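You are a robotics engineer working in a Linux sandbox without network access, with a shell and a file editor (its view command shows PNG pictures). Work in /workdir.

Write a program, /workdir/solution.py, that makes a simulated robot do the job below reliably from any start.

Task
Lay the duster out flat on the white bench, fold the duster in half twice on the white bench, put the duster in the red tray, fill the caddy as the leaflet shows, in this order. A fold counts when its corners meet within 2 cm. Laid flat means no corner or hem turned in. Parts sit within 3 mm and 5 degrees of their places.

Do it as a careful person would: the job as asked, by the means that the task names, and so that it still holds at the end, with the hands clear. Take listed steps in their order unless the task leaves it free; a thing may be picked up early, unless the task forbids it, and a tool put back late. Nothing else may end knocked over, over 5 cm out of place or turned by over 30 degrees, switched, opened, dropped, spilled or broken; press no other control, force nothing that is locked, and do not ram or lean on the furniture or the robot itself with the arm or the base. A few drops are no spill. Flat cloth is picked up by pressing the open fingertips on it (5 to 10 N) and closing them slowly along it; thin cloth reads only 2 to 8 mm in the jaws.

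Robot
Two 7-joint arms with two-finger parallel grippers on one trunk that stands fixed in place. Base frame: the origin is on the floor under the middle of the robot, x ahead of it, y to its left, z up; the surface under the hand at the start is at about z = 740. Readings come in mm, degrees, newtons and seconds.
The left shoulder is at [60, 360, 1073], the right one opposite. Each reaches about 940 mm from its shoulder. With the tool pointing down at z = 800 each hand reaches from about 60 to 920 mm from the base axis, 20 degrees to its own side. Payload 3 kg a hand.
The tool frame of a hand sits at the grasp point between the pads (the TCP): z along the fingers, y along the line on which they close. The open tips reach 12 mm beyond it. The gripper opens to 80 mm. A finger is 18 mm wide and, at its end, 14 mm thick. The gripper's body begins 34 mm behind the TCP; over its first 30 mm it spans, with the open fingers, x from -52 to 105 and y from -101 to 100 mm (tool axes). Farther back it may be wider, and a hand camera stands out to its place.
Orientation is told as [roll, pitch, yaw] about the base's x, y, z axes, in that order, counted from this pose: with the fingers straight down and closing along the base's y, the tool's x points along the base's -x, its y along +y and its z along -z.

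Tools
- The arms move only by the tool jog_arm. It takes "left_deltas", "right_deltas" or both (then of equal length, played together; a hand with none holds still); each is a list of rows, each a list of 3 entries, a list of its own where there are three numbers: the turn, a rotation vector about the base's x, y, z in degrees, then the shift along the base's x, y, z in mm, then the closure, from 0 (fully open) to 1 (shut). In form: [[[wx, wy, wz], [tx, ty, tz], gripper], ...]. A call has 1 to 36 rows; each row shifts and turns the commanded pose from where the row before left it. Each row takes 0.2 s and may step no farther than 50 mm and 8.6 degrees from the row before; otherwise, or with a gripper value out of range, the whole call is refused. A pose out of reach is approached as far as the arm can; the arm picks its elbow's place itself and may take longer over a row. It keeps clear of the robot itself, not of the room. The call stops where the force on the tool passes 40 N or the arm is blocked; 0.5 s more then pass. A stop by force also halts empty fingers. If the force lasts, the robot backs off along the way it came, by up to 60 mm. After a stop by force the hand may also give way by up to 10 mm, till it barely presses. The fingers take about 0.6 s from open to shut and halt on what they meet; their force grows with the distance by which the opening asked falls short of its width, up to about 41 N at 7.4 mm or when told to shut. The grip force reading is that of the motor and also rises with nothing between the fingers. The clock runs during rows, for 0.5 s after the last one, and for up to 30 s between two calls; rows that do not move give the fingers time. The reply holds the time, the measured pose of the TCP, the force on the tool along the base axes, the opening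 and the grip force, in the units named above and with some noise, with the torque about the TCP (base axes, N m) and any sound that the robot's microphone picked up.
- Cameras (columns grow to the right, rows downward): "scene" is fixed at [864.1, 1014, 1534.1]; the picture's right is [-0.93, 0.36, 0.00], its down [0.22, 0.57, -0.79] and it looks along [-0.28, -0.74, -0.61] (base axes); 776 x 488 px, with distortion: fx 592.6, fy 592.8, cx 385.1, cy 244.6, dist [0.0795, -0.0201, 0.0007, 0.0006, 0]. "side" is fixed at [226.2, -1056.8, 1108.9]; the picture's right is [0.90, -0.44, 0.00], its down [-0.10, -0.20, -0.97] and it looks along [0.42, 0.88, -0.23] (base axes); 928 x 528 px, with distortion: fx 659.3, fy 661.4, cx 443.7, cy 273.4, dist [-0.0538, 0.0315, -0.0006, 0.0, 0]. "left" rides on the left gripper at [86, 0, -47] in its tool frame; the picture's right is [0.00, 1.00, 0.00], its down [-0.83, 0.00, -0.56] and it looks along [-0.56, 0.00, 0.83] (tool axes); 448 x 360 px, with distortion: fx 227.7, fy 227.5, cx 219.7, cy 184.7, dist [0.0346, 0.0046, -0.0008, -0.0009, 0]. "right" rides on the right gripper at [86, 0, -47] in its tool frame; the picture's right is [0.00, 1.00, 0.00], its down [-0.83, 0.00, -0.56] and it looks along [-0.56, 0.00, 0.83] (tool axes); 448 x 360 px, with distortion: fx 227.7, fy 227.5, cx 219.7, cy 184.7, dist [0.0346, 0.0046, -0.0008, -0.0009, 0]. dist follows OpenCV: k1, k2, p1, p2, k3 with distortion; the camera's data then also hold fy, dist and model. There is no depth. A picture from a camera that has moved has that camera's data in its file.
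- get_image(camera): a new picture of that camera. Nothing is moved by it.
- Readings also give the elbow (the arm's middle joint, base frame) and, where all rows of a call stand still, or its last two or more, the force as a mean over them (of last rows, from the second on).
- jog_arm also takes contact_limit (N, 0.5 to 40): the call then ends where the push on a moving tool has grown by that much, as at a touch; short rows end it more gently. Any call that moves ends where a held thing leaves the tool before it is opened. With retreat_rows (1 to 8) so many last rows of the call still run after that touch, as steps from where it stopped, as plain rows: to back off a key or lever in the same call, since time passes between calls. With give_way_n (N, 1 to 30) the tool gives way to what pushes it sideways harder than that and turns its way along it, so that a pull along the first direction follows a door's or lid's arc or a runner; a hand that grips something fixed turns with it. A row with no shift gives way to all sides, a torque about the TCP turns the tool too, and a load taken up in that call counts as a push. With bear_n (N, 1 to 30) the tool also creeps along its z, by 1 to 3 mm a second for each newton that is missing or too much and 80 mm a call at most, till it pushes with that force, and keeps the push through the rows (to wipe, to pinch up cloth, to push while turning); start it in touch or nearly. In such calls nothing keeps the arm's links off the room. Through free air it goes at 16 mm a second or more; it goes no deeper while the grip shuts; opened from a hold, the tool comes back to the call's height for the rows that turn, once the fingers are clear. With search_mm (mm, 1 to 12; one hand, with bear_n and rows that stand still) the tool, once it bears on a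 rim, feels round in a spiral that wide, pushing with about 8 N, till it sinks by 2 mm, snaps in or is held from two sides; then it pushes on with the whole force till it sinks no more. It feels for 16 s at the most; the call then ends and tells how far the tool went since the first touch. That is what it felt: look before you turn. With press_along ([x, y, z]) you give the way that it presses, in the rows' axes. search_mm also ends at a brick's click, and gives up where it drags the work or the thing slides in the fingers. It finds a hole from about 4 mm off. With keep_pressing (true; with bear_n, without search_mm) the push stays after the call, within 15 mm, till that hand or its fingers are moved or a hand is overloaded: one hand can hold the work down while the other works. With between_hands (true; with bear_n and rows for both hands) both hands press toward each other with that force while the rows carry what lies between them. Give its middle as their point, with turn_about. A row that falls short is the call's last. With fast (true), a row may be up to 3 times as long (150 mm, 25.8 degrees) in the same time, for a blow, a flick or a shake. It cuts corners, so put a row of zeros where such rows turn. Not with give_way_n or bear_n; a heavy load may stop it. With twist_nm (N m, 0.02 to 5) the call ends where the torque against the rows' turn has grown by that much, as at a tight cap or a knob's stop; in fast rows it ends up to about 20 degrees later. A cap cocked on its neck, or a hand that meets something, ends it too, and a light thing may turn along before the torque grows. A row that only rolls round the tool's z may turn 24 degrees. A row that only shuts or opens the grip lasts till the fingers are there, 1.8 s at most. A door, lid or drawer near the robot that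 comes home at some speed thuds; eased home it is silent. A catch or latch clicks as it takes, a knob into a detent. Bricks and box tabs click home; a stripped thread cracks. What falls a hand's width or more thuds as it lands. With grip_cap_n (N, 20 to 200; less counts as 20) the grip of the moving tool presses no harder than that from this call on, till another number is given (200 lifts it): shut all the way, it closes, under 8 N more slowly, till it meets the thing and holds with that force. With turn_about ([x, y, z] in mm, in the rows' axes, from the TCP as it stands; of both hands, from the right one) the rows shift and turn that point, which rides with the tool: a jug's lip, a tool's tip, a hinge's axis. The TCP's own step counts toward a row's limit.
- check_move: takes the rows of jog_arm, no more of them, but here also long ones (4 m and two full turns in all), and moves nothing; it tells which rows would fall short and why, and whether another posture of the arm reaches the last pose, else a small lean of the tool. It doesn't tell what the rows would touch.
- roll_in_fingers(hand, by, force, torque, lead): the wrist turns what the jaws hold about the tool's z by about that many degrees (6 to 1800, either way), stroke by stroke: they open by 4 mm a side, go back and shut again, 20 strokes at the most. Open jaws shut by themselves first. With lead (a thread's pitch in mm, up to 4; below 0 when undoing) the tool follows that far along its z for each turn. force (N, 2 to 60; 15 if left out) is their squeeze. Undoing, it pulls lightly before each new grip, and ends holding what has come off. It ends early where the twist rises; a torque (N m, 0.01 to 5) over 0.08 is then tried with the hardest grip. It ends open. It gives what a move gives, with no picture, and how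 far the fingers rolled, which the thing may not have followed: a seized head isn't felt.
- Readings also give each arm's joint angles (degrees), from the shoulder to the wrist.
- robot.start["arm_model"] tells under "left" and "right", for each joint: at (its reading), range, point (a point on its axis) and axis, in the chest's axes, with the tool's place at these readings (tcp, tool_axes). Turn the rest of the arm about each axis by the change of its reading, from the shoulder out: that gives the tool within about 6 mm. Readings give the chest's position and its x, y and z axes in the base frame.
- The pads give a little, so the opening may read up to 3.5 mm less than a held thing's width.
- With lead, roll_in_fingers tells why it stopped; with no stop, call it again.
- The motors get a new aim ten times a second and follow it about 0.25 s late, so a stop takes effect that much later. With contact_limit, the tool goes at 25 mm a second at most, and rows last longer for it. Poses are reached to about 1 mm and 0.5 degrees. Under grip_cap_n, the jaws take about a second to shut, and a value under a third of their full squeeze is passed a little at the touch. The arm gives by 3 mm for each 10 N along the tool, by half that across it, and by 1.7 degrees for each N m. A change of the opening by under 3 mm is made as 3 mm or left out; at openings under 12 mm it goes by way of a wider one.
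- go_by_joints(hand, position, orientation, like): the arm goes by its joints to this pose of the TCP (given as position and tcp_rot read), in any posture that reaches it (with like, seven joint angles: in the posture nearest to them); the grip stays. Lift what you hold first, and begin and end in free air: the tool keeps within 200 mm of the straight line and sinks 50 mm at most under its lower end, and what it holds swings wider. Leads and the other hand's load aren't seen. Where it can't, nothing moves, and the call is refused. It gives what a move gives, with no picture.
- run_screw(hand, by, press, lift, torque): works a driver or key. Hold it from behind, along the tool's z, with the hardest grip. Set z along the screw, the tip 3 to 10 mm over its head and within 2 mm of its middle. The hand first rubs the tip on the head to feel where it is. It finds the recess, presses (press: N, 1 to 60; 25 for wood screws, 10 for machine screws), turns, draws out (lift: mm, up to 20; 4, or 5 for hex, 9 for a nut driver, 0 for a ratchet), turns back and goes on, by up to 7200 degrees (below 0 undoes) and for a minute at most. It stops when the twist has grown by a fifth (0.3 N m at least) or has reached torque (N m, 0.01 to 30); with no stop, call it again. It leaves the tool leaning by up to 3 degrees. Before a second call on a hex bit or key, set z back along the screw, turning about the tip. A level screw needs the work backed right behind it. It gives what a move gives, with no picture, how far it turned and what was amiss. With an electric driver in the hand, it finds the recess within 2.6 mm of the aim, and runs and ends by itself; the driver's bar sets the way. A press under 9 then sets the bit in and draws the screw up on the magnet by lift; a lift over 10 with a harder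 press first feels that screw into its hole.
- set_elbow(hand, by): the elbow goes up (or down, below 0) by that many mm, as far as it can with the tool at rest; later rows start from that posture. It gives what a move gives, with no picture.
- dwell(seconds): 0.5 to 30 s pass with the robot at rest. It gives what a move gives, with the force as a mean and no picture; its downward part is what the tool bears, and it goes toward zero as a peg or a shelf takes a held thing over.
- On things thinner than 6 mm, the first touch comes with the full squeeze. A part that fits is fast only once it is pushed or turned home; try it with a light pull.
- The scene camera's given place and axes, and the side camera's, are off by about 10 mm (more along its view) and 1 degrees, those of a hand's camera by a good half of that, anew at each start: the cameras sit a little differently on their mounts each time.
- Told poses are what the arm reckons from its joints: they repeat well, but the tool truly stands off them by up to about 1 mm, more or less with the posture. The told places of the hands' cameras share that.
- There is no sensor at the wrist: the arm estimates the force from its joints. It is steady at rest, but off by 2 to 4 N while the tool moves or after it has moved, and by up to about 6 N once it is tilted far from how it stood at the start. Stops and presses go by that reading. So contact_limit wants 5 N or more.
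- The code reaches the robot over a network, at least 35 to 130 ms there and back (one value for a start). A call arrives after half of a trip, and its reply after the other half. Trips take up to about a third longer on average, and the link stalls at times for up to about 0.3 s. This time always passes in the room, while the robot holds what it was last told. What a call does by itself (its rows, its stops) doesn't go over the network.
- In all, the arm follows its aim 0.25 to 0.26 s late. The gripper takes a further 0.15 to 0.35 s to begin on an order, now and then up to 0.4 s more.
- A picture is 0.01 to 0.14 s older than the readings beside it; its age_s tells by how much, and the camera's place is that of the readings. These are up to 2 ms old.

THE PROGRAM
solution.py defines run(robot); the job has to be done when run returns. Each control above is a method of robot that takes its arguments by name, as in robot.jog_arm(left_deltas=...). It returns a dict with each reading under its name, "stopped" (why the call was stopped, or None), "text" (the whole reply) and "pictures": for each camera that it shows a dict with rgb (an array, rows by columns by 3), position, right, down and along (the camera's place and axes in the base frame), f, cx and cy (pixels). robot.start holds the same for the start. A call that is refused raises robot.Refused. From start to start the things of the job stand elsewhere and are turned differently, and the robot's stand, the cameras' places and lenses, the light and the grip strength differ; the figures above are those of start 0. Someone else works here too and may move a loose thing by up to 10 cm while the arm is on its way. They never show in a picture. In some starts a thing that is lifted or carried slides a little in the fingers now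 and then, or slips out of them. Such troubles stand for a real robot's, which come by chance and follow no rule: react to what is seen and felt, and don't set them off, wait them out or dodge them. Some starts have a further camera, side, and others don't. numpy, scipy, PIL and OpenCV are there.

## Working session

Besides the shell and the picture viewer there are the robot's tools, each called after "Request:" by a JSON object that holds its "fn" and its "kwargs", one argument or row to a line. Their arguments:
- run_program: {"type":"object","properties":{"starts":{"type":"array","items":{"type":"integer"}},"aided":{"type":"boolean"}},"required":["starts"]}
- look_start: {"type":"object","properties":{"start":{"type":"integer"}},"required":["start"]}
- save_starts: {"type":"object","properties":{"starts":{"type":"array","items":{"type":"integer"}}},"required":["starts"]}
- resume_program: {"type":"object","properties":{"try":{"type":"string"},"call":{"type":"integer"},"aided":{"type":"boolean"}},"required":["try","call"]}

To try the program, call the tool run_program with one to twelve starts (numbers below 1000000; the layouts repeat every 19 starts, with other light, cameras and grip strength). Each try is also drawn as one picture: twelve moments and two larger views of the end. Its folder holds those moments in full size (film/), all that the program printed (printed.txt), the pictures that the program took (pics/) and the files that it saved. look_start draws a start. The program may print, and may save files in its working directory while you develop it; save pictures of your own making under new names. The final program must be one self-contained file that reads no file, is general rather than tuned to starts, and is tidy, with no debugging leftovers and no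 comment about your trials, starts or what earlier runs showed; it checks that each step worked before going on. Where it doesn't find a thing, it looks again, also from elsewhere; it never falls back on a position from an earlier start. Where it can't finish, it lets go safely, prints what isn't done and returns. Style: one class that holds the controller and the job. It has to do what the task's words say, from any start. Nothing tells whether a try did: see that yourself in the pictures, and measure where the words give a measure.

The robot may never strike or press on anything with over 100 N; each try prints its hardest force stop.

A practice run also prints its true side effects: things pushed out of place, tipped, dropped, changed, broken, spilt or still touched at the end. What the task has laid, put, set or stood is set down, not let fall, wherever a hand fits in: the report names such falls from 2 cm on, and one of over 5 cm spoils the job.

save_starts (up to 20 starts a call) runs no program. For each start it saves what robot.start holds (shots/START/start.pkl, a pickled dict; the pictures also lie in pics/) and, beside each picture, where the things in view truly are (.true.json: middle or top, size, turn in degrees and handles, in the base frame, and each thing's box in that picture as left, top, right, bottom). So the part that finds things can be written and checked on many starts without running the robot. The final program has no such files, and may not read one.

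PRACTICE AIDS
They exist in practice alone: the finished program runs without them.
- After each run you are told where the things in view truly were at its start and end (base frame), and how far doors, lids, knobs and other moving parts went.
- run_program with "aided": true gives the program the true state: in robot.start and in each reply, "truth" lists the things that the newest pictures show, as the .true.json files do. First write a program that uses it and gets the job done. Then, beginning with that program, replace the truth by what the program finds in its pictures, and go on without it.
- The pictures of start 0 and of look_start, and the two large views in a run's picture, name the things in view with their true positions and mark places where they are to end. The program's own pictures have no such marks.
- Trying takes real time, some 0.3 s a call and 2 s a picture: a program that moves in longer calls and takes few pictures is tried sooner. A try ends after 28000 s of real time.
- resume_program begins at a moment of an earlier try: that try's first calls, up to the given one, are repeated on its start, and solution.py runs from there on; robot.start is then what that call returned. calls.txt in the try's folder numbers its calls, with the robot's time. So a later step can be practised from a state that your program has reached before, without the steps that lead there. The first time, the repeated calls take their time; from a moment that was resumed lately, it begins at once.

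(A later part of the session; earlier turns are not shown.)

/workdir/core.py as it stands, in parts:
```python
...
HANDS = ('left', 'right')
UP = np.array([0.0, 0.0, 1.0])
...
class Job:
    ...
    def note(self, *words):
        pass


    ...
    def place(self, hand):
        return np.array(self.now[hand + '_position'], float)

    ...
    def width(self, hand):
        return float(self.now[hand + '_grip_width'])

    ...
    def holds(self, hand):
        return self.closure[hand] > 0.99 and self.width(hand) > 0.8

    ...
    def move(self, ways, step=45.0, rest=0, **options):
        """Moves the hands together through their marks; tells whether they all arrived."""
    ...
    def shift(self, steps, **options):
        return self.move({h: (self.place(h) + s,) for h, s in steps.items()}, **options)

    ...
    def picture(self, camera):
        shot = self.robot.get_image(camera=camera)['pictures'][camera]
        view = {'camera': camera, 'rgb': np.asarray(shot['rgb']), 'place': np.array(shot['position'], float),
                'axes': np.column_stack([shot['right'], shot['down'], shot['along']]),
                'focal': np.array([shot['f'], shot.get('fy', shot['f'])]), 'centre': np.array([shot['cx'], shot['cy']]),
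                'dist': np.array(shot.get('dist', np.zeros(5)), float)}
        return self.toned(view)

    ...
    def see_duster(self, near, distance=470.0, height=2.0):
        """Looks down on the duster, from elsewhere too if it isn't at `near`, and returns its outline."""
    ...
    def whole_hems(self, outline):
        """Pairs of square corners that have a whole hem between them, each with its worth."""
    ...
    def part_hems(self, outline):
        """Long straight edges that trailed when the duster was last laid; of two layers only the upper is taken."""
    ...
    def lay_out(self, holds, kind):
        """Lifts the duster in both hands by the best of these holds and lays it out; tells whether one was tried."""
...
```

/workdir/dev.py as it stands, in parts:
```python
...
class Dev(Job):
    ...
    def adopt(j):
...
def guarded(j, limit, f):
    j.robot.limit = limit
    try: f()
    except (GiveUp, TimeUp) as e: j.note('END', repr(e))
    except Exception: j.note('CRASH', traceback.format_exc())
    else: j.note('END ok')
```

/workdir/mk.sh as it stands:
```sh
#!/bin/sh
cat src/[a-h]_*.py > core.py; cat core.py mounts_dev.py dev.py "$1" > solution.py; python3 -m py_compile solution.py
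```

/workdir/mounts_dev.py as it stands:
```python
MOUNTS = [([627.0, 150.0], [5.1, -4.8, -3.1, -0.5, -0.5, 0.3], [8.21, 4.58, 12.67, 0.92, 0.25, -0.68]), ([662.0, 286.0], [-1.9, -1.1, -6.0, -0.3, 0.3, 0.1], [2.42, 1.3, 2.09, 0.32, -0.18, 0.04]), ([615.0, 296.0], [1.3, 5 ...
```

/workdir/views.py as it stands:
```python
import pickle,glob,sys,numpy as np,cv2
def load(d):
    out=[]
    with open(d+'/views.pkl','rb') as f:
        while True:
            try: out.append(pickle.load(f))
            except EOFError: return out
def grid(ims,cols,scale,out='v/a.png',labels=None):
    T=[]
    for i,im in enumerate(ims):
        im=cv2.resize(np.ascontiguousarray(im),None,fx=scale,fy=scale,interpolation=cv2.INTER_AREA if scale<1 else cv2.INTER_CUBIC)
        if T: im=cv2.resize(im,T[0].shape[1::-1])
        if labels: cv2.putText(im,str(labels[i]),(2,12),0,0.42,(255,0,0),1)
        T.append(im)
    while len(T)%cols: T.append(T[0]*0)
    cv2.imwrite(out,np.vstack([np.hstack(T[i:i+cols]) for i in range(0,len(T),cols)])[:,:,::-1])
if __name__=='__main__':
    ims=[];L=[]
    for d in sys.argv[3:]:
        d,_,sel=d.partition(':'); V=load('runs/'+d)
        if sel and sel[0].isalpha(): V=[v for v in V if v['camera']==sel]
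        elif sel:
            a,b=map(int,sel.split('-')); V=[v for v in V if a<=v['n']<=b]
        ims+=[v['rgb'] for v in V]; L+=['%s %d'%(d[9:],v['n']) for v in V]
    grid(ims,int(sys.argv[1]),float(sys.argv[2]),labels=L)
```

```bash
cd /workdir && python3 seq.py '020_*' && python3 top.py 8 0.5 020_start44 && cp v/a.png v/b.png && python3 top.py 8 0.5 020_start45
```

```text
020_start40  [ 520. -266. short(.24) D(.24) D(.28) T@66(.56) E@84(.75) H@105s22(.89) {10 5} H@122s6(.9) {6 5} H@137s6(.9) {4 4} H@154s6(.9) {3 4} H@170s22(.89) {9 6} H@186s22(.89) {11 6} H@201s22(.89) {8 6} H@221s22(.9) {11 6} H@235s22(.89) {11 6} H@250s22(.89) {9 6} H@264s22(.88) {10 5} H@281s22(.9) {11 5} H@295s6(.91) {5 4} H@312s6(.9) {4 4} H@327s22(.89) {10 5} H@346s22(.89) {9 5} H@361s22(.89) {9 5} H@380s6(.9) {5 4} H@396s6(.9) {3 4} H@413s22(.9) {9 5} H@428s22(.88) {9 5} H@445s22(.89) {9 5} H@460s6(.91) {4 5} H@479s6(.98) {3 4}(.51) {4 3} FOLD1 

020_start41  [ 543. -312. short(.24) D(.33) D(.32) T@68(.72) nr E@86(.99) {3 5} short SETDOWN short(.53) T@127(.5) T@143(.49) D(.37) D(.38) T@189(.47) E@208(.35) D(.3) D(.29) T@254(.55) E@273(.72) H@291s22(.85) H@306s22(.96) {6 10} nr H@324s22(.95) {5 5} H@341s6(.9) {8 12} H@356s6(.99) {10 14} H@375s22(.97) {9 14} H@390s6(.97) {9 13} H@408s6(.97) {9 14} E@425(.98) {7 10} H@441s6(.97) {10 10} 

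020_start42  [ 520. -220. short(.25) D(.31) D(.37) T@66(.51) T@83(.48) T@101(.56) E@119(.39) T@136(.35) D(.34) D(.34) T@184(.42) E@203 miss(.42) E@217(.72) H@233s6(.88) {9 8} H@248 miss(.86) {8 9} H@266s22(.9) {5 3} H@280s6(.88) {8 13} nr H@295s6(.89) {8 11} H@310s6(.89) {8 12} H@325s22(.85) {9 13} nr H@342s6(.91) {3 5} H@358s22(.88) {12 9} H@373s22(.88) {13 6} H@387s22(.89) {15 11} H@402s22(.88) {10 5} H@419s6(.9) {6 9} H@436s22(.88) {14 5} H@451s22(.87) {13 10} H@466s22 

020_start43  [ 593. -227. short(.23) D(.28) D(.33) T@76(.35) D(.39) T@108(.43) E@126(.32) D(.24) D(.27) T@169(.67) E@185(.94) {10 11} H@201s6(.89) {1 2} H@219s22(.94) {6 7} H@234s6 short(.98) {4 6}(.52) {2 3} FOLD1(.25) {8 9} P33(.26) {5 6} P23 

020_start44  [ 544. -220. short(.26) D(.33) D(.31) T@65(.33) D(.29) D(.26) T@113(.37) D(.35) D(.36) T@160(.53) E@176(.45) E@194(.43) D(.26) D(.26) D(.24) T@255(.35) D(.29) D(.26) T@301(.41) T@317(.45) T@333(.46) D(.4) D 

020_start45  [ 520. -240. short(.31) D(.48) D(.24) T@68(.36) D(.34) D miss(.33) D(.35) T@129(.51) E@147(.56) T@162(.5) E@181 miss(.47) D(.36) T@210(.44) E@227(.34) D(.26) D(.18) D(.31) T@289(.45) E@306(.31) D(.27) D(.29) T@355(.69) E@373 miss(.68) H@387s22(.71) D(.32) D 

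020_start46  [ 594. -220. short(.23) D(.3) D(.24) T@69(.57) H@86 miss(.59) H@100s6(.89) {5 8} H@115s22 short(.87) {14 7} H@132s22(.97) {4 7} H@150s22(.88) {16 5} H@165 miss(.86) {4 6} H@180s6(.99) {3 5}(.52) {2 2} FOLD1(.27) {7 9} P26(.27) {7 9} P26(.27) {15 17} P39(.27) D(.15)(.15) D(.29) D(.31) T@314(.44) T@331(.43) T@349(.44) D(.33) D(.36) T@394(.44) T@410(.49) E@427(.33) D 

020_start47  [ 501. -253. (.27) D(.3) D(.28) T@69(.66) E@88(.82) H@106s6(.82) nr E@122(.98) {7 8} H@138s6(.98) {19 26} E@153 miss(.98) {13 18} H@170s6(.94) {15 20} T@186(.5) E@201 miss(.44) D(.32) D(.23) T@246(.28) D(.29) T@277(.44) E@295(.83) E@312(.75) E@329(.99) {5 5}(.99) {5 5}(.99) {5 6}(.99) {5 6}(.99) {5 6}(.99) {5 5}(.99) {6 6}(.99) {5 5} 

020_start48  [ 594. -254. short(.28) D(.32) D(.47) T@75(.49) E@94(.76) H@113s6(.85) H@128s22(.95) {11 15} E@144(.99) {6 8} E@161(.98) {11 14} H@177s22(.99) {9 12} H@192s6(.98) {8 13} H@209s22(.97) {8 11} H@224s22 short(.95) {12 17} E@241(1) {10 12} H@257s6(.99) {10 14} H@272s22 short(.89) {15 12} H@292s22(.85) H@307s22(.9) {13 15} H@322s22(.99) {11 13} H@339s6(.98) {10 15} nr E@356(.89) {6 9} H@374s6(.97) {11 14} nr E@392(.89) {5 8} H@410s6(.98) {11 15} H@428s22 short(.97) {13 17} H@445s22(.94) {13 17} H@460s22(.94) {12 17} H@475s22(.94) {12 17} H@491 

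020_start49  [ 544. -238. short(.3) D(.37) T@52(.58) H@71s22(.89) {19 16} H@87 miss(.87) {10 14} H@101s22(.89) {14 13} H@119s6(.89) {27 8} nr E@138(.98) {5 8} H@157s6(.98) {5 7} H@172s22(.94) {13 16} H@187s22(.95) {7 9} H@201s6(.9) {11 5} H@216s22(.93) {10 13} H@231s6(.89) {8 5} H@246s6(.97) {5 7} H@261s6(.9) {9 4} H@278s22(.92) {9 11} H@293s22(.87) {22 5} H@307s6(.95) {11 14} H@322s6(.9) {8 4} H@337s22(.93) {9 12} H@353s6(.89) {10 4} H@367s6(.96) {11 12} H@382s22(.87) {20 5} H@398s6(.95) {10 14} H@413s22(.87) {22 5} H@428s6(.87) {6 7} H@443s6(.9) {8 5} H@458s6(.89) {6 7} H@473s22(.88) {16 4} H@488s22(.87) 

020_start55  [ 501. -300. (.28) D(.29) D(.31) T@65(.47) E@81 miss(.47) E@97(.73) H@113s6(.99) {11 13} H@128s22(.97) {7 9} H@145s22(.95) {9 10} H@160s22(.96) {10 13} H@178s6(.91) {8 4} H@194s6(.98) {8 12} H@211s22(.94) {13 17} E@227(.98) {10 15} H@244s6(.96) {5 7} H@261s6(.9) {9 8} H@276s6(.98) {11 17} E@294(.92) {8 12} H@310s22(.87) {9 14} E@328(.82) H@345s22(.94) {11 15} E@360 miss(.96) {12 18} T@375 miss(.91) {12 17} E@393(.97) {9 12} H@409s22(.94) {11 16} H@426s22(.95) {12 17} E@442(.97) {8 10} H@458s6(.97) {12 17} H@474s6(.96) {12 17} E@491(.98) {7 11} H@509s22(.97) 

020_start56  [ 592. -245. short(.25) D(.29) D(.41) T@78(.57) E@97(.79) E@114 miss(.75) E@129 SETDOWN short(.32) D(.26) D(.28) T@179(.42) T@196(.39) D(.31) D(.31) T@243(.43) T@265(.47) T@282(.46) D(.32) T@313(.47) E@329 miss(.46) E@344(.37) D(.32) T@376(.42) T@393 miss(.43) T@409 
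```

View /workdir/v/b.png

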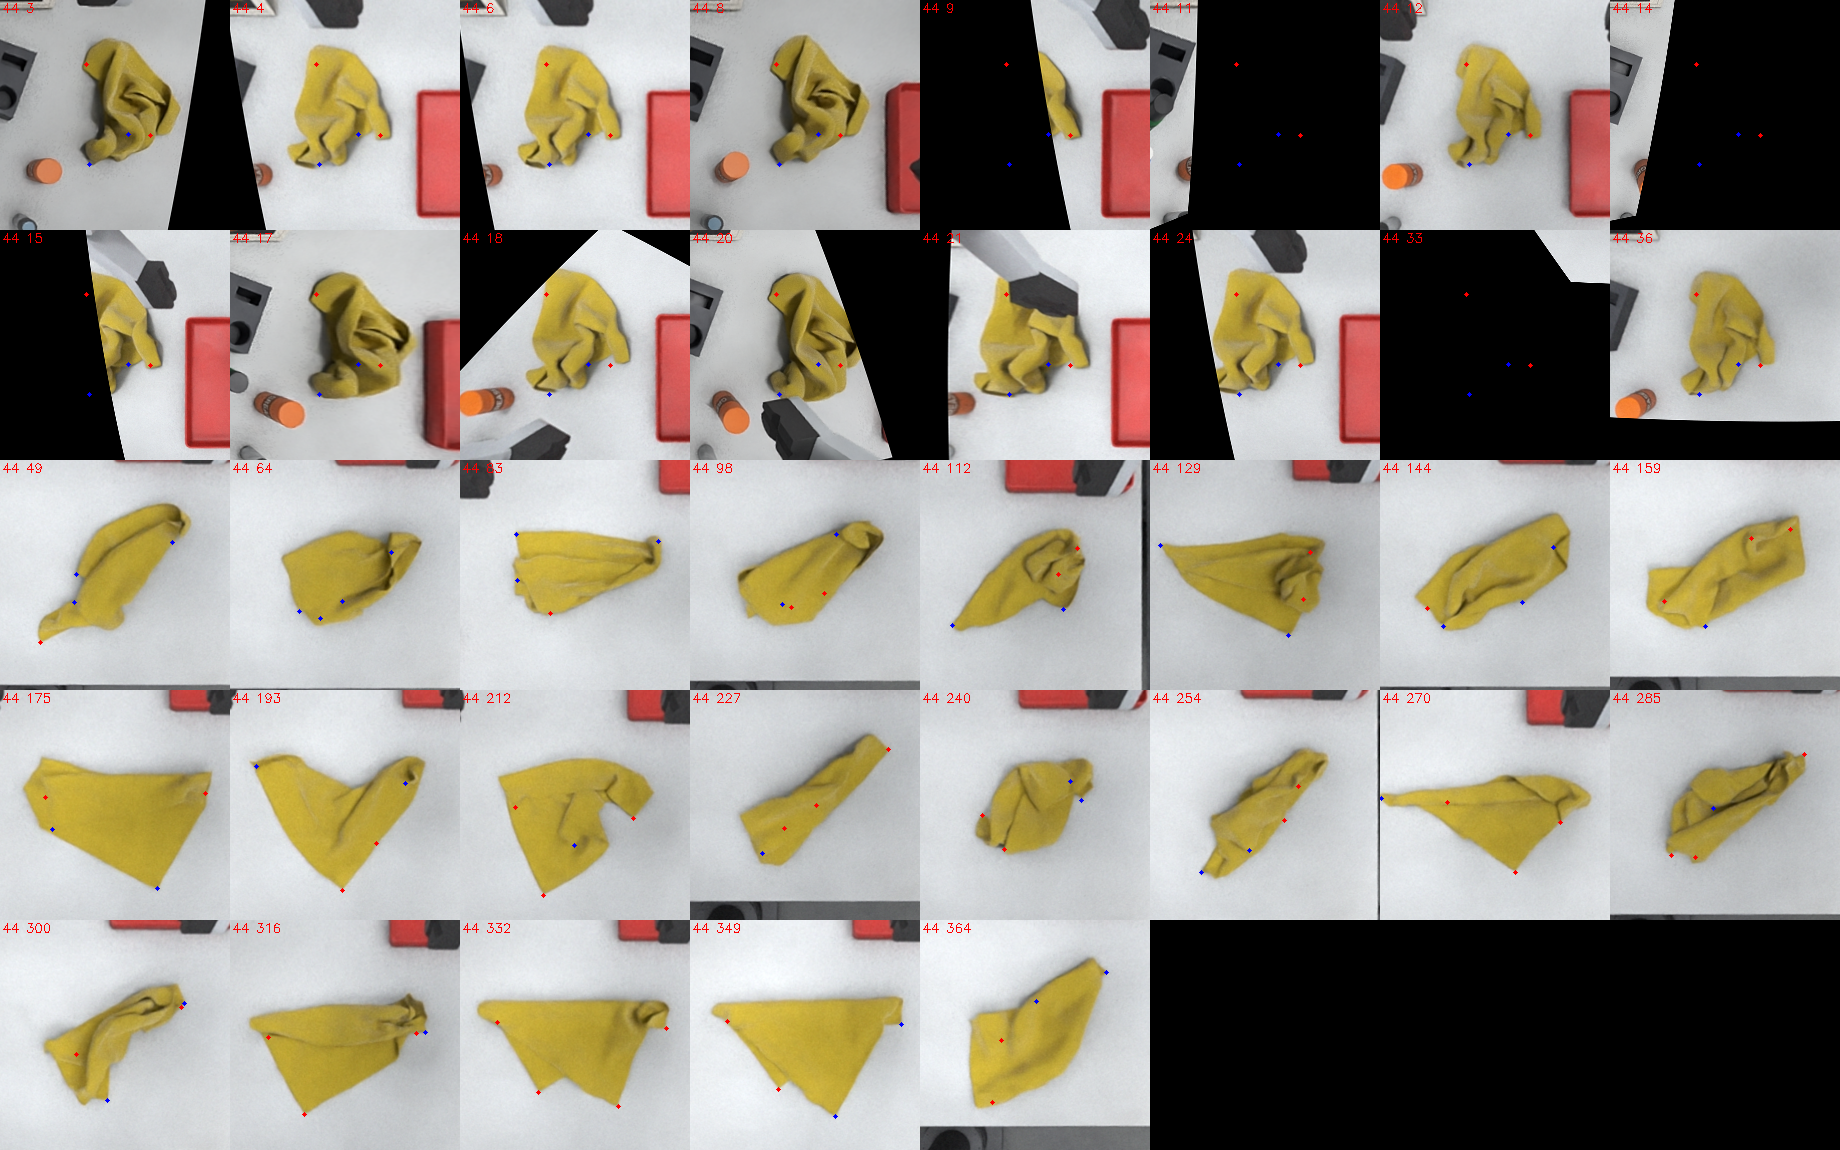

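View /workdir/v/a.png

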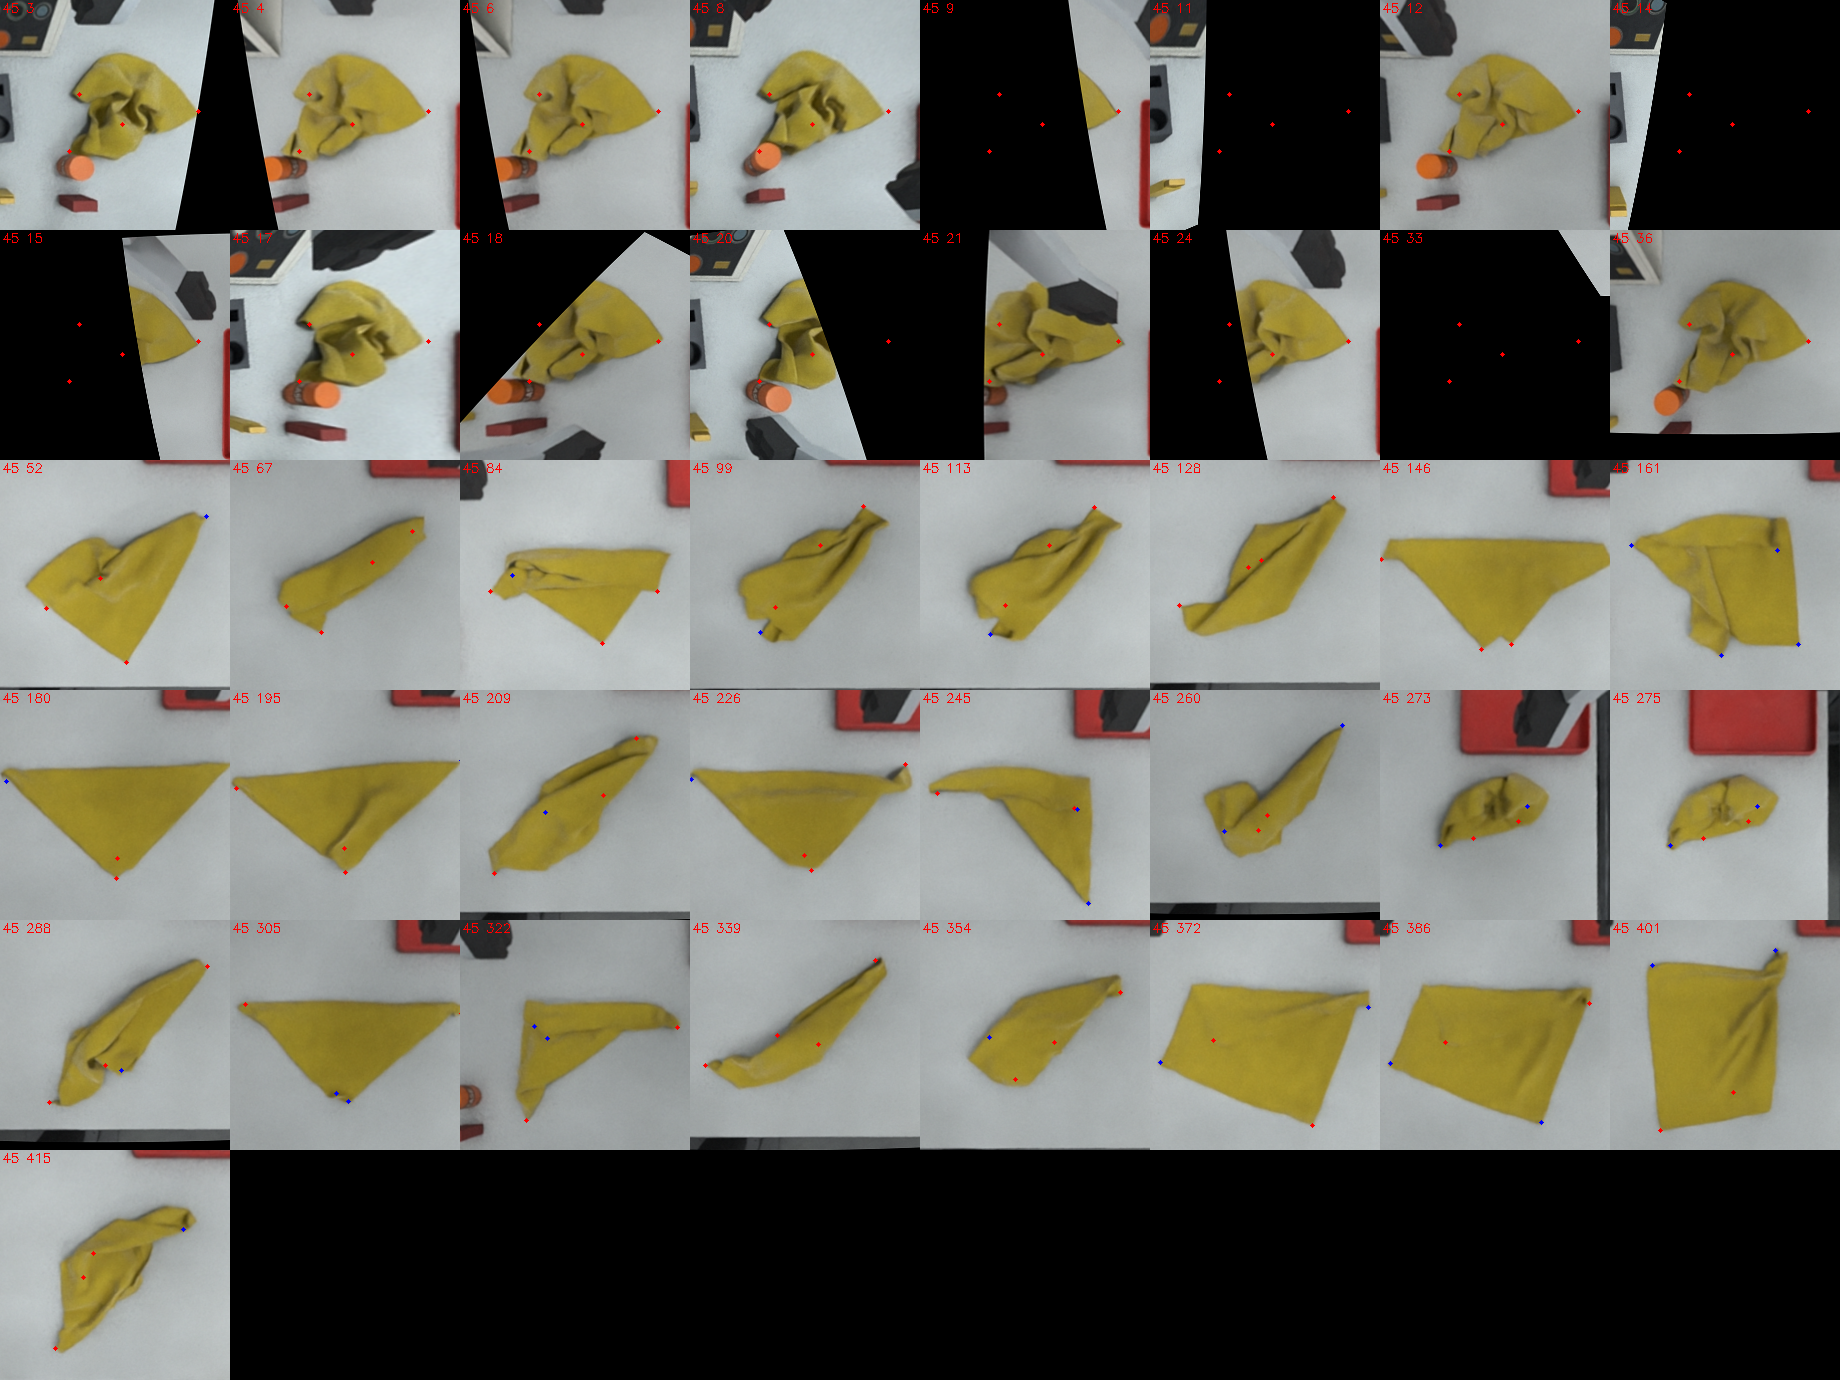

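```bash
cd /workdir && grep -n -A22 "def smooth_off\|def wipe" src_ctx5/f_cloth.py | head -70; ls runs; which gcc cc clang; python3 -c "import mujoco" ; cat grip.py; python3 grip.py 021_start40 6 0.7
```

```text
49:    def smooth_off(self, styles):
50-        """Opens the jaws a little and strokes the cloth that they held out flat."""
51-        ways = {}
52-        for hand, (opening, hover, stroke) in styles.items():
53-            here, level = self.place(hand), TOUCH + hover + 9 * np.linalg.norm(self.turn(hand)[:2, 2])
54-            start = here + unit(stroke) * opening / 2
55-            ways[hand] = [(here + unit(stroke) * opening / 4, None, 1 - opening / 160), (start, None, 1 - opening / 80), (start,), (at(start, level),),
56-                          (at(start + stroke, level),)]
57-        self.move(ways, 8)
58-        self.shift({h: 70 * UP for h in styles})
59-
60:    def wipe(self, tip, outward, hover):
61-        """Strokes a turned-up corner out with the shut fingertips, just clear of the bench."""
62-        start, end = tip - outward * 55, tip + outward * 4
63-        for hand in sorted(HANDS, key=lambda h: gap(tip, SHOULDER[h]) + 150 * (h == 'left')):
64-            turn = facing(self.out_for(hand, tip, np.cross(UP, outward)))
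65-            down = [(at(start, 930), turn, 1.0), (at(start, TOUCH + 20),)]
66-            if self.workable(hand, start, turn, 0) and self.workable(hand, end, turn, 0) and self.reachable({hand: down + [(at(end, TOUCH),)]}):
67-                self.move({hand: [self.risen(hand, 930)] + down})
68-                self.move({hand: [(at(start, TOUCH + hover),), (at(end, TOUCH + hover),)]}, 8)
69-                self.note('wiped', hand, tip.round(), hover, self.place(hand), self.now[hand + '_wrist_force'])
70-                self.shift({hand: 70 * UP})
71-                return True
72-        return False
73-
74-    @staticmethod
75-    def line(left, right):
76-        """The middle, course and span of the line from the right hand to the left."""
77-        return (left + right) / 2, 100 + wrap(heading(left - right) - 100), gap(left, right)
78-
79-    def carriage(self, left, right, stations, lean):
80-        """The ways that take both hands from these places through (middle, course, span) stations, cloth unstrained."""
81-        ways, last = {h: [] for h in HANDS}, self.line(left, right)
82-        for station in stations:
002_start0
003_start0
003_start1
003_start3
003_start8
004_start0
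004_start1
004_start17
004_start5
004_start8
005_start5
006_start5
007_start0
007_start1
007_start11
007_start12
007_start13
007_start14
007_start4
007_start5
007_start6
007_start7
007_start8
007_start9
008_start5
009_start5
010_start0
010_start1
010_start10
010_start12
010_start15
010_start17
010_start18
010_start2
010_start3
010_start4
010_start8
010_start9
011_start16
012_start0
012_start1
012_start10
012_start11
012_start2
012_start3
012_start4
012_start5
012_start6
012_start7
012_start8
012_start9
013_start19
013_start21
013_start22
013_start24
013_start26
013_start28
013_start29
013_start31
013_start33
013_start34
013_start36
013_start37
014_start0
015_start0
015_start1
015_start10
015_start12
015_start14
015_start16
015_start17
015_start2
015_start3
015_start5
015_start8
015_start9
016_start0
016_start1
016_start10
016_start12
016_start13
016_start17
016_start2
016_start4
016_start5
016_start7
016_start8
016_start9
017_start0
018_start1
019_start1
020_start40
020_start41
020_start42
020_start43
020_start44
020_start45
020_start46
020_start47
020_start48
020_start49
020_start55
020_start56
021_start40
import sys,numpy as np
from views import load,grid
V=[v for v in load('runs/'+sys.argv[1]) if isinstance(v['last'],str) and (len(sys.argv)<5 or v['camera']==sys.argv[4])]
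V=sorted(V,key=lambda v:v['camera'])
grid([v['rgb'][190:350,120:320] for v in V],int(sys.argv[2]),float(sys.argv[3]),labels=['%s %s %.1f'%(v['camera'][0],v['last'],v['width']) for v in V])which: no gcc in (/usr/local/sbin:/usr/local/bin:/usr/sbin:/usr/bin:/sbin:/bin)
which: no cc in (/usr/local/sbin:/usr/local/bin:/usr/sbin:/usr/bin:/sbin:/bin)
which: no clang in (/usr/local/sbin:/usr/local/bin:/usr/sbin:/usr/bin:/sbin:/bin)
```

```bash
cd /workdir && ls runs/016_start0 && grep -n "smooth\|LAID\|wiped\|STYLE" runs/016_start0/log.txt | head -20; cat e13.py | head -70; python3 grip.py 021_start40 6 1.5
```

```text
calls.txt
film
film.png
log.txt
pics
printed.txt
solution.py
views.pkl
85:[129 237.2| 756] wiped right [ 691. -384.    0.] 4.0 [ 694.4 -385.5  757. ] [-0.5, -0.3, -0.2]
104:[155 285.0| 875] wiped right [ 713. -386.    0.] 4.0 [ 715.7 -388.3  757.4] [0.0, 2.4, 0.0]
121:[176 316.0| 939] wiped right [ 714. -396.    0.] 4.0 [ 716.  -398.4  758. ] [-2.3, 0.8, -0.9]
138:[200 361.8|1058] wiped right [ 682. -379.    0.] 4.0 [ 684.5 -382.8  757.9] [-0.3, 0.1, 0.7]
160:[225 400.8|1136] wiped right [ 680. -377.    0.] 4.0 [ 683.2 -380.4  758.2] [0.4, 0.9, -1.0]
178:[251 453.2|1257] wiped right [689. -38.   0.] 2.0 [690.9 -35.4 755.2] [-0.7, -0.7, 0.3]
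195:[272 483.8|1325] wiped right [ 695. -388.    0.] 4.0 [ 698.1 -391.   757.6] [-1.9, 2.3, -0.1]
213:[294 517.1|1393] wiped right [ 693. -384.    0.] 2.0 [ 695.5 -387.2  756.5] [-1.5, 1.8, -1.8]
231:[318 564.4|1507] wiped right [ 689. -370.    0.] 2.0 [ 691.1 -372.6  755.8] [-0.4, 1.7, 1.6]
249:[341 603.5|1600] wiped right [687. -52.   0.] 4.0 [689.9 -50.  756.9] [-1.4, -0.9, 0.2]
266:[364 644.8|1693] wiped right [ 695. -369.    0.] 4.0 [ 699.  -373.   758.1] [-0.5, 1.4, -0.6]
284:[386 676.2|1761] wiped right [ 697. -376.    0.] 4.0 [ 699.5 -379.   757.2] [-1.1, 1.1, 0.4]
301:[408 708.7|1832] wiped right [ 691. -373.    0.] 2.0 [ 694.5 -376.2  756.5] [-1.5, 2.2, 0.9]
318:[430 747.9|1936] wiped right [701. -52.   0.] 2.0 [703.4 -49.8 754.8] [-1.6, 1.5, -0.6]

class Exp(Dev):
    def vary(j):
        r = j.rng
        j.push = float(r.choice([6, 9]))
        j.deep = [(50, 58), (50, 58), (60, 72), (16, 8)][r.integers(4)]
        j.hem_holds = tuple((float(r.choice([11, 18, 28])), float(r.choice([-6, 2, 10]))) for _ in range(2))
        j.styles = {h: (float(r.choice([14, 44])), float(r.choice([3, 8])), ray(s * r.choice([0, 30])) * float(r.choice([4, 30]))) for h, s in zip(HANDS, (1, -1))}
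    def laid(j, kind, ends):
        ends = ends if 25 < heading(ends[0][0] - ends[1][0]) % 360 < 205 else ends[::-1]
        j.last = dict(kind=kind, push=j.push, holds={h: e[1:] for h, e in zip(HANDS, ends)}, styles=j.styles, width={h: j.width(h) for h in HANDS}, at={h: j.place(h) for h in HANDS})
    def sheet(j, outline, length, *a):
        box = super().sheet(outline, length, *a)
        if a[0] != SIDE: return box
        C = np.array(j.T['duster']['own_corners'], float); O = np.array(j.T['duster']['corners'], float); m = C.mean(0)
        bad = [(p, q) for p in C for q in [O[np.argmin(np.linalg.norm(O - p, axis=1))]] if p[0] > m[0] and p[2] > 747 and gap(p, q) < 45]
        if bad and not j.wiped and j.spread(outline) > 0.93:
            j.wiped = True
            p = bad[0][0]; hover = float(j.rng.choice([2, 4]))
            far = C[np.argmax(np.linalg.norm(C - p, axis=1))]; out = unit(at(p - far, 0)); tip = at(far, 0) + out * 470
            if j.wipe(tip, out, hover):
                j.last = dict(kind='wipe', hover=hover, p=p)
                raise Again()
        j.wiped = False
        return box if time.time() - j.t0 > 1750 else None
    def see_duster(j, *a, **k):
        o = super().see_duster(*a, **k); j.last = None
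        return o
    def flatten(j, outline):
        while True:
            try: return super().flatten(outline)
            except Again: outline = j.see_duster(j.zone)
class Again(Exception): pass
def run(robot):
    j = Exp(robot); j.wiped = False
    guarded(j, 2700, lambda: j.put_duster_away(j.survey()))
```

View /workdir/v/a.png

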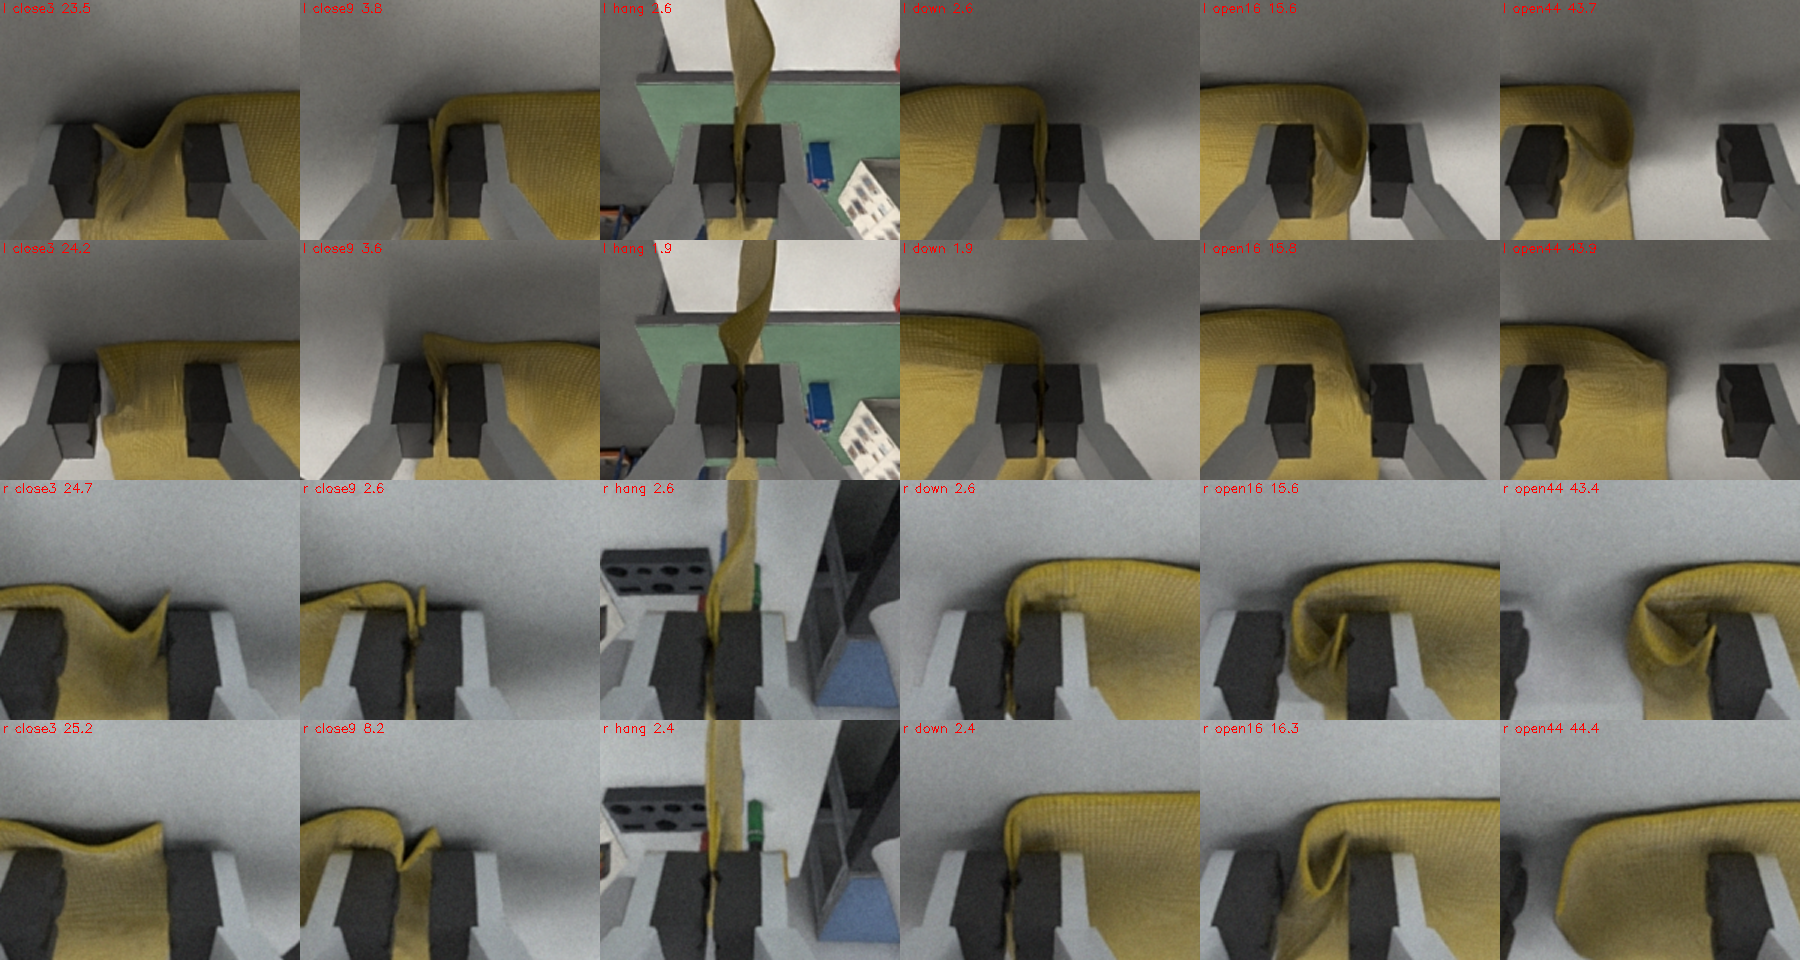

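```bash
cd /workdir
cat > e17.py <<'EOF'

class Exp(Dev):
    def snap(j, tag):
        j.last = tag
        j.picture('left' if j.k % 2 else 'right')
        j.last = None
    def let_go(j, drifts, opening=44.0):
        if j.style is None or len(drifts) < 2 or not all(j.holds(h) for h in HANDS): return super().let_go(drifts, opening)
        j.note('REL', j.k, j.style, {h: j.width(h) for h in HANDS})
        base = {h: j.place(h) for h in HANDS}
        for n, (x, z, w) in enumerate(j.style):
            j.move({h: (base[h] + (x + w / 2, 0, z), None, 1 - w / 80) for h in HANDS}, 5)
            if n < 3: j.snap('%d:%d,%d' % (j.k, x, z))
        j.shift({h: 70 * UP for h in HANDS})
def go(j):
    j.adopt(); j.slack = 4
    trials = [((13, 10), [(0, 0, 30), (10, 22, 30), (50, 24, 30)]),
              ((13, 10), [(-3, -5, 30), (22, 16, 30), (55, 16, 30)]),
              ((13, 10), [(0, 25, 0), (0, 25, 30), (40, 25, 30)]),
              ((13, 4), None),
              ((13, 10), [(0, 0, 14), (4, 20, 14), (44, 24, 30)]),
              ((13, 10), [(0, -4, 30), (45, -4, 30)]),
              ((13, 0), None)]
    for j.k, (hold, j.style) in enumerate(trials):
        j.hem_holds = (hold, hold)
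        j.note('TRIAL', j.k, hold)
        o = j.see_duster(j.zone)
        j.lay_out(j.whole_hems(o), 'hem') or j.lay_out(j.part_hems(o), 'edge')
    j.see_duster(j.zone)
def run(robot):
    j = Exp(robot)
    guarded(j, 1500, lambda: go(j))
EOF
./mk.sh e17.py
```

```text
(no output)
```

Request:
{"fn": "resume_program", "kwargs": {
  "try": "020_start40",
  "call": 104,
  "aided": true
}}

```text
start 40: the program ran to its end; ended at 446 s after 143 calls; force stops 2, the hardest at 40 N; side effects: kit tray was pushed out of place; picture: runs/022_start40/film.png
truly, at the start (base frame, mm): duster middle [625.0, -122.0, 760.0], its own corners [[535.0, -35.0, 753.0], [558.0, -129.0, 742.0], [564.0, -223.0, 744.0], [697.0, -52.0, 741.0]], 24% lying open; white bench top [648.0, -50.0, 740.0], turned -90.0 degrees; red tray top [498.0, -375.0, 744.0], turned -90.0 degrees; cleaning caddy middle [627.0, 150.0, 757.0], turned -177.0 degrees; alcohol bottle middle [479.0, 39.0, 792.0], turned -163.0 degrees; swab tube middle [410.0, 399.0, 791.0], turned -166.0 degrees; contact cleaner can middle [435.0, 150.0, 794.0], turned -65.0 degrees; inspection loupe middle [435.0, 295.0, 769.0], turned 65.0 degrees; abrasive block middle [541.0, 294.0, 772.0], turned 130.0 degrees; grease pot middle [480.0, 481.0, 770.0], turned 82.0 degrees; terminal brush middle [360.0, 384.0, 781.0], turned 119.0 degrees; red tray middle [498.0, -375.0, 752.0], turned -90.0 degrees
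truly, at the end (base frame, mm): duster middle [514.0, -245.0, 742.0], its own corners [[674.0, -418.0, 741.0], [685.0, -99.0, 756.0], [362.0, -64.0, 741.0], [337.0, -401.0, 741.0]], 98% lying open; white bench top [648.0, -50.0, 740.0], turned -90.0 degrees; red tray top [876.0, -494.0, 744.0], turned -91.0 degrees; cleaning caddy middle [627.0, 150.0, 757.0], turned -177.0 degrees; alcohol bottle middle [479.0, 39.0, 792.0], turned -163.0 degrees; swab tube middle [410.0, 399.0, 791.0], turned -166.0 degrees; contact cleaner can middle [435.0, 150.0, 794.0], turned -65.0 degrees; inspection loupe middle [435.0, 295.0, 769.0], turned 65.0 degrees; abrasive block middle [541.0, 294.0, 772.0], turned 130.0 degrees; grease pot middle [480.0, 481.0, 770.0], turned 82.0 degrees; terminal brush middle [360.0, 384.0, 781.0], turned 119.0 degrees
```

```bash
cd /workdir; grep "TRIAL\|REL\|TRUE\|DO\|pinched\|END\|CRASH\|STOP" runs/022_start40/log.txt | cut -c1-200; sed -i "s/^V=sorted.*$//" grip.py; python3 grip.py 022_start40 6 1.5; cp v/a.png v/b.png; python3 top.py 4 1.0 022_start40:0-999
```

```text
[  1 194.8|   6] TRIAL 0 (13, 10)
[  4 196.7|  12] TRUE [[418, -415, 741], [427, -87, 744], [602, -85, 743], [613, -410, 745]] top 759.0 open 0.75
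[  5 196.7|  13] DO hem 51 [([430.0, -88.0], 13, 10), ([421.0, -416.0], 13, 10)] lean 10
[ 13 210.7|  56] pinched {'left': 2.6, 'right': 2.6}
[ 15 219.0|  95] REL 0 [(0, 0, 30), (10, 22, 30), (50, 24, 30)] {'left': 2.6, 'right': 2.6}
[ 22 226.0| 123] TRIAL 1 (13, 10)
[ 25 230.3| 132] TRUE [[689, -430, 749], [688, -104, 757], [362, -93, 741], [359, -427, 741]] top 757.0 open 0.99
[ 26 230.3| 132] DO hem 82 [([365.0, -92.0], 13, 10), ([361.0, -427.0], 13, 10)] lean 10
[ 34 244.9| 172] STOP stopped in row 8 (right hand): the force on the tool passed its limit at 40 N (the reading [ 397. -415.  756.] [-0.4, 0.2, 1.1]
[ 35 245.6| 178] pinched {'left': 3.4, 'right': 2.6}
[ 37 254.9| 219] REL 1 [(-3, -5, 30), (22, 16, 30), (55, 16, 30)] {'left': 3.4, 'right': 2.6}
[ 44 262.1| 252] TRIAL 2 (13, 10)
[ 49 272.6| 269] TRUE [[363, -421, 741], [389, -85, 741], [634, -111, 763], [649, -425, 743]] top 763.0 open 0.87
[ 50 272.6| 270] DO hem 67 [([391.0, -86.0], 13, 10), ([365.0, -420.0], 13, 10)] lean 10
[ 58 287.0| 306] pinched {'left': 2.4, 'right': 2.6}
[ 60 295.2| 339] REL 2 [(0, 25, 0), (0, 25, 30), (40, 25, 30)] {'left': 2.4, 'right': 2.6}
[ 67 301.5| 364] TRIAL 3 (13, 4)
[ 70 307.2| 374] TRUE [[634, -430, 746], [639, -100, 744], [363, -99, 745], [363, -432, 741]] top 756.0 open 0.91
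[ 71 307.2| 375] DO hem 70 [([365.0, -97.0], 13, 4), ([366.0, -433.0], 13, 4)] lean 10
[ 78 320.4| 410] pinched {'left': 2.4, 'right': 2.6}
[ 82 332.1| 461] TRIAL 4 (13, 10)
[ 87 342.2| 479] TRUE [[361, -438, 741], [357, -101, 741], [689, -98, 749], [683, -426, 760]] top 760.0 open 0.99
[ 88 342.2| 480] DO hem 83 [([360.0, -100.0], 13, 10), ([363.0, -437.0], 13, 10)] lean 10
[ 94 354.0| 507] STOP stopped in row 9 (right hand): the force on the tool passed its limit at 40 N (the reading [ 398. -423.  756.] [0.6, 0.6, 0.7]
[ 95 354.7| 510] pinched {'left': 2.4, 'right': 2.6}
[ 97 363.6| 552] REL 4 [(0, 0, 14), (4, 20, 14), (44, 24, 30)] {'left': 2.4, 'right': 2.6}
[104 370.8| 582] TRIAL 5 (13, 10)
[107 375.2| 589] TRUE [[630, -426, 744], [643, -99, 745], [361, -92, 741], [357, -429, 741]] top 756.0 open 0.92
[108 375.2| 590] DO hem 75 [([362.0, -94.0], 13, 10), ([360.0, -427.0], 13, 10)] lean 10
[114 387.7| 616] pinched {'left': 2.6, 'right': 2.6}
[116 396.0| 644] REL 5 [(0, -4, 30), (45, -4, 30)] {'left': 2.6, 'right': 2.6}
[121 401.7| 669] TRIAL 6 (13, 0)
[126 410.3| 687] TRUE [[394, -419, 741], [409, -82, 741], [683, -98, 749], [676, -425, 743]] top 755.0 open 0.9
[127 410.3| 687] DO hem 71 [([411.0, -82.0], 13, 0), ([396.0, -418.0], 13, 0)] lean 10
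[134 423.6| 724] pinched {'left': 2.2, 'right': 1.9}
[143 446.2| 793] TRUE [[674, -418, 741], [685, -99, 756], [362, -64, 741], [337, -401, 741]] top 758.0 open 0.98
[143 446.2| 793] END ok
```

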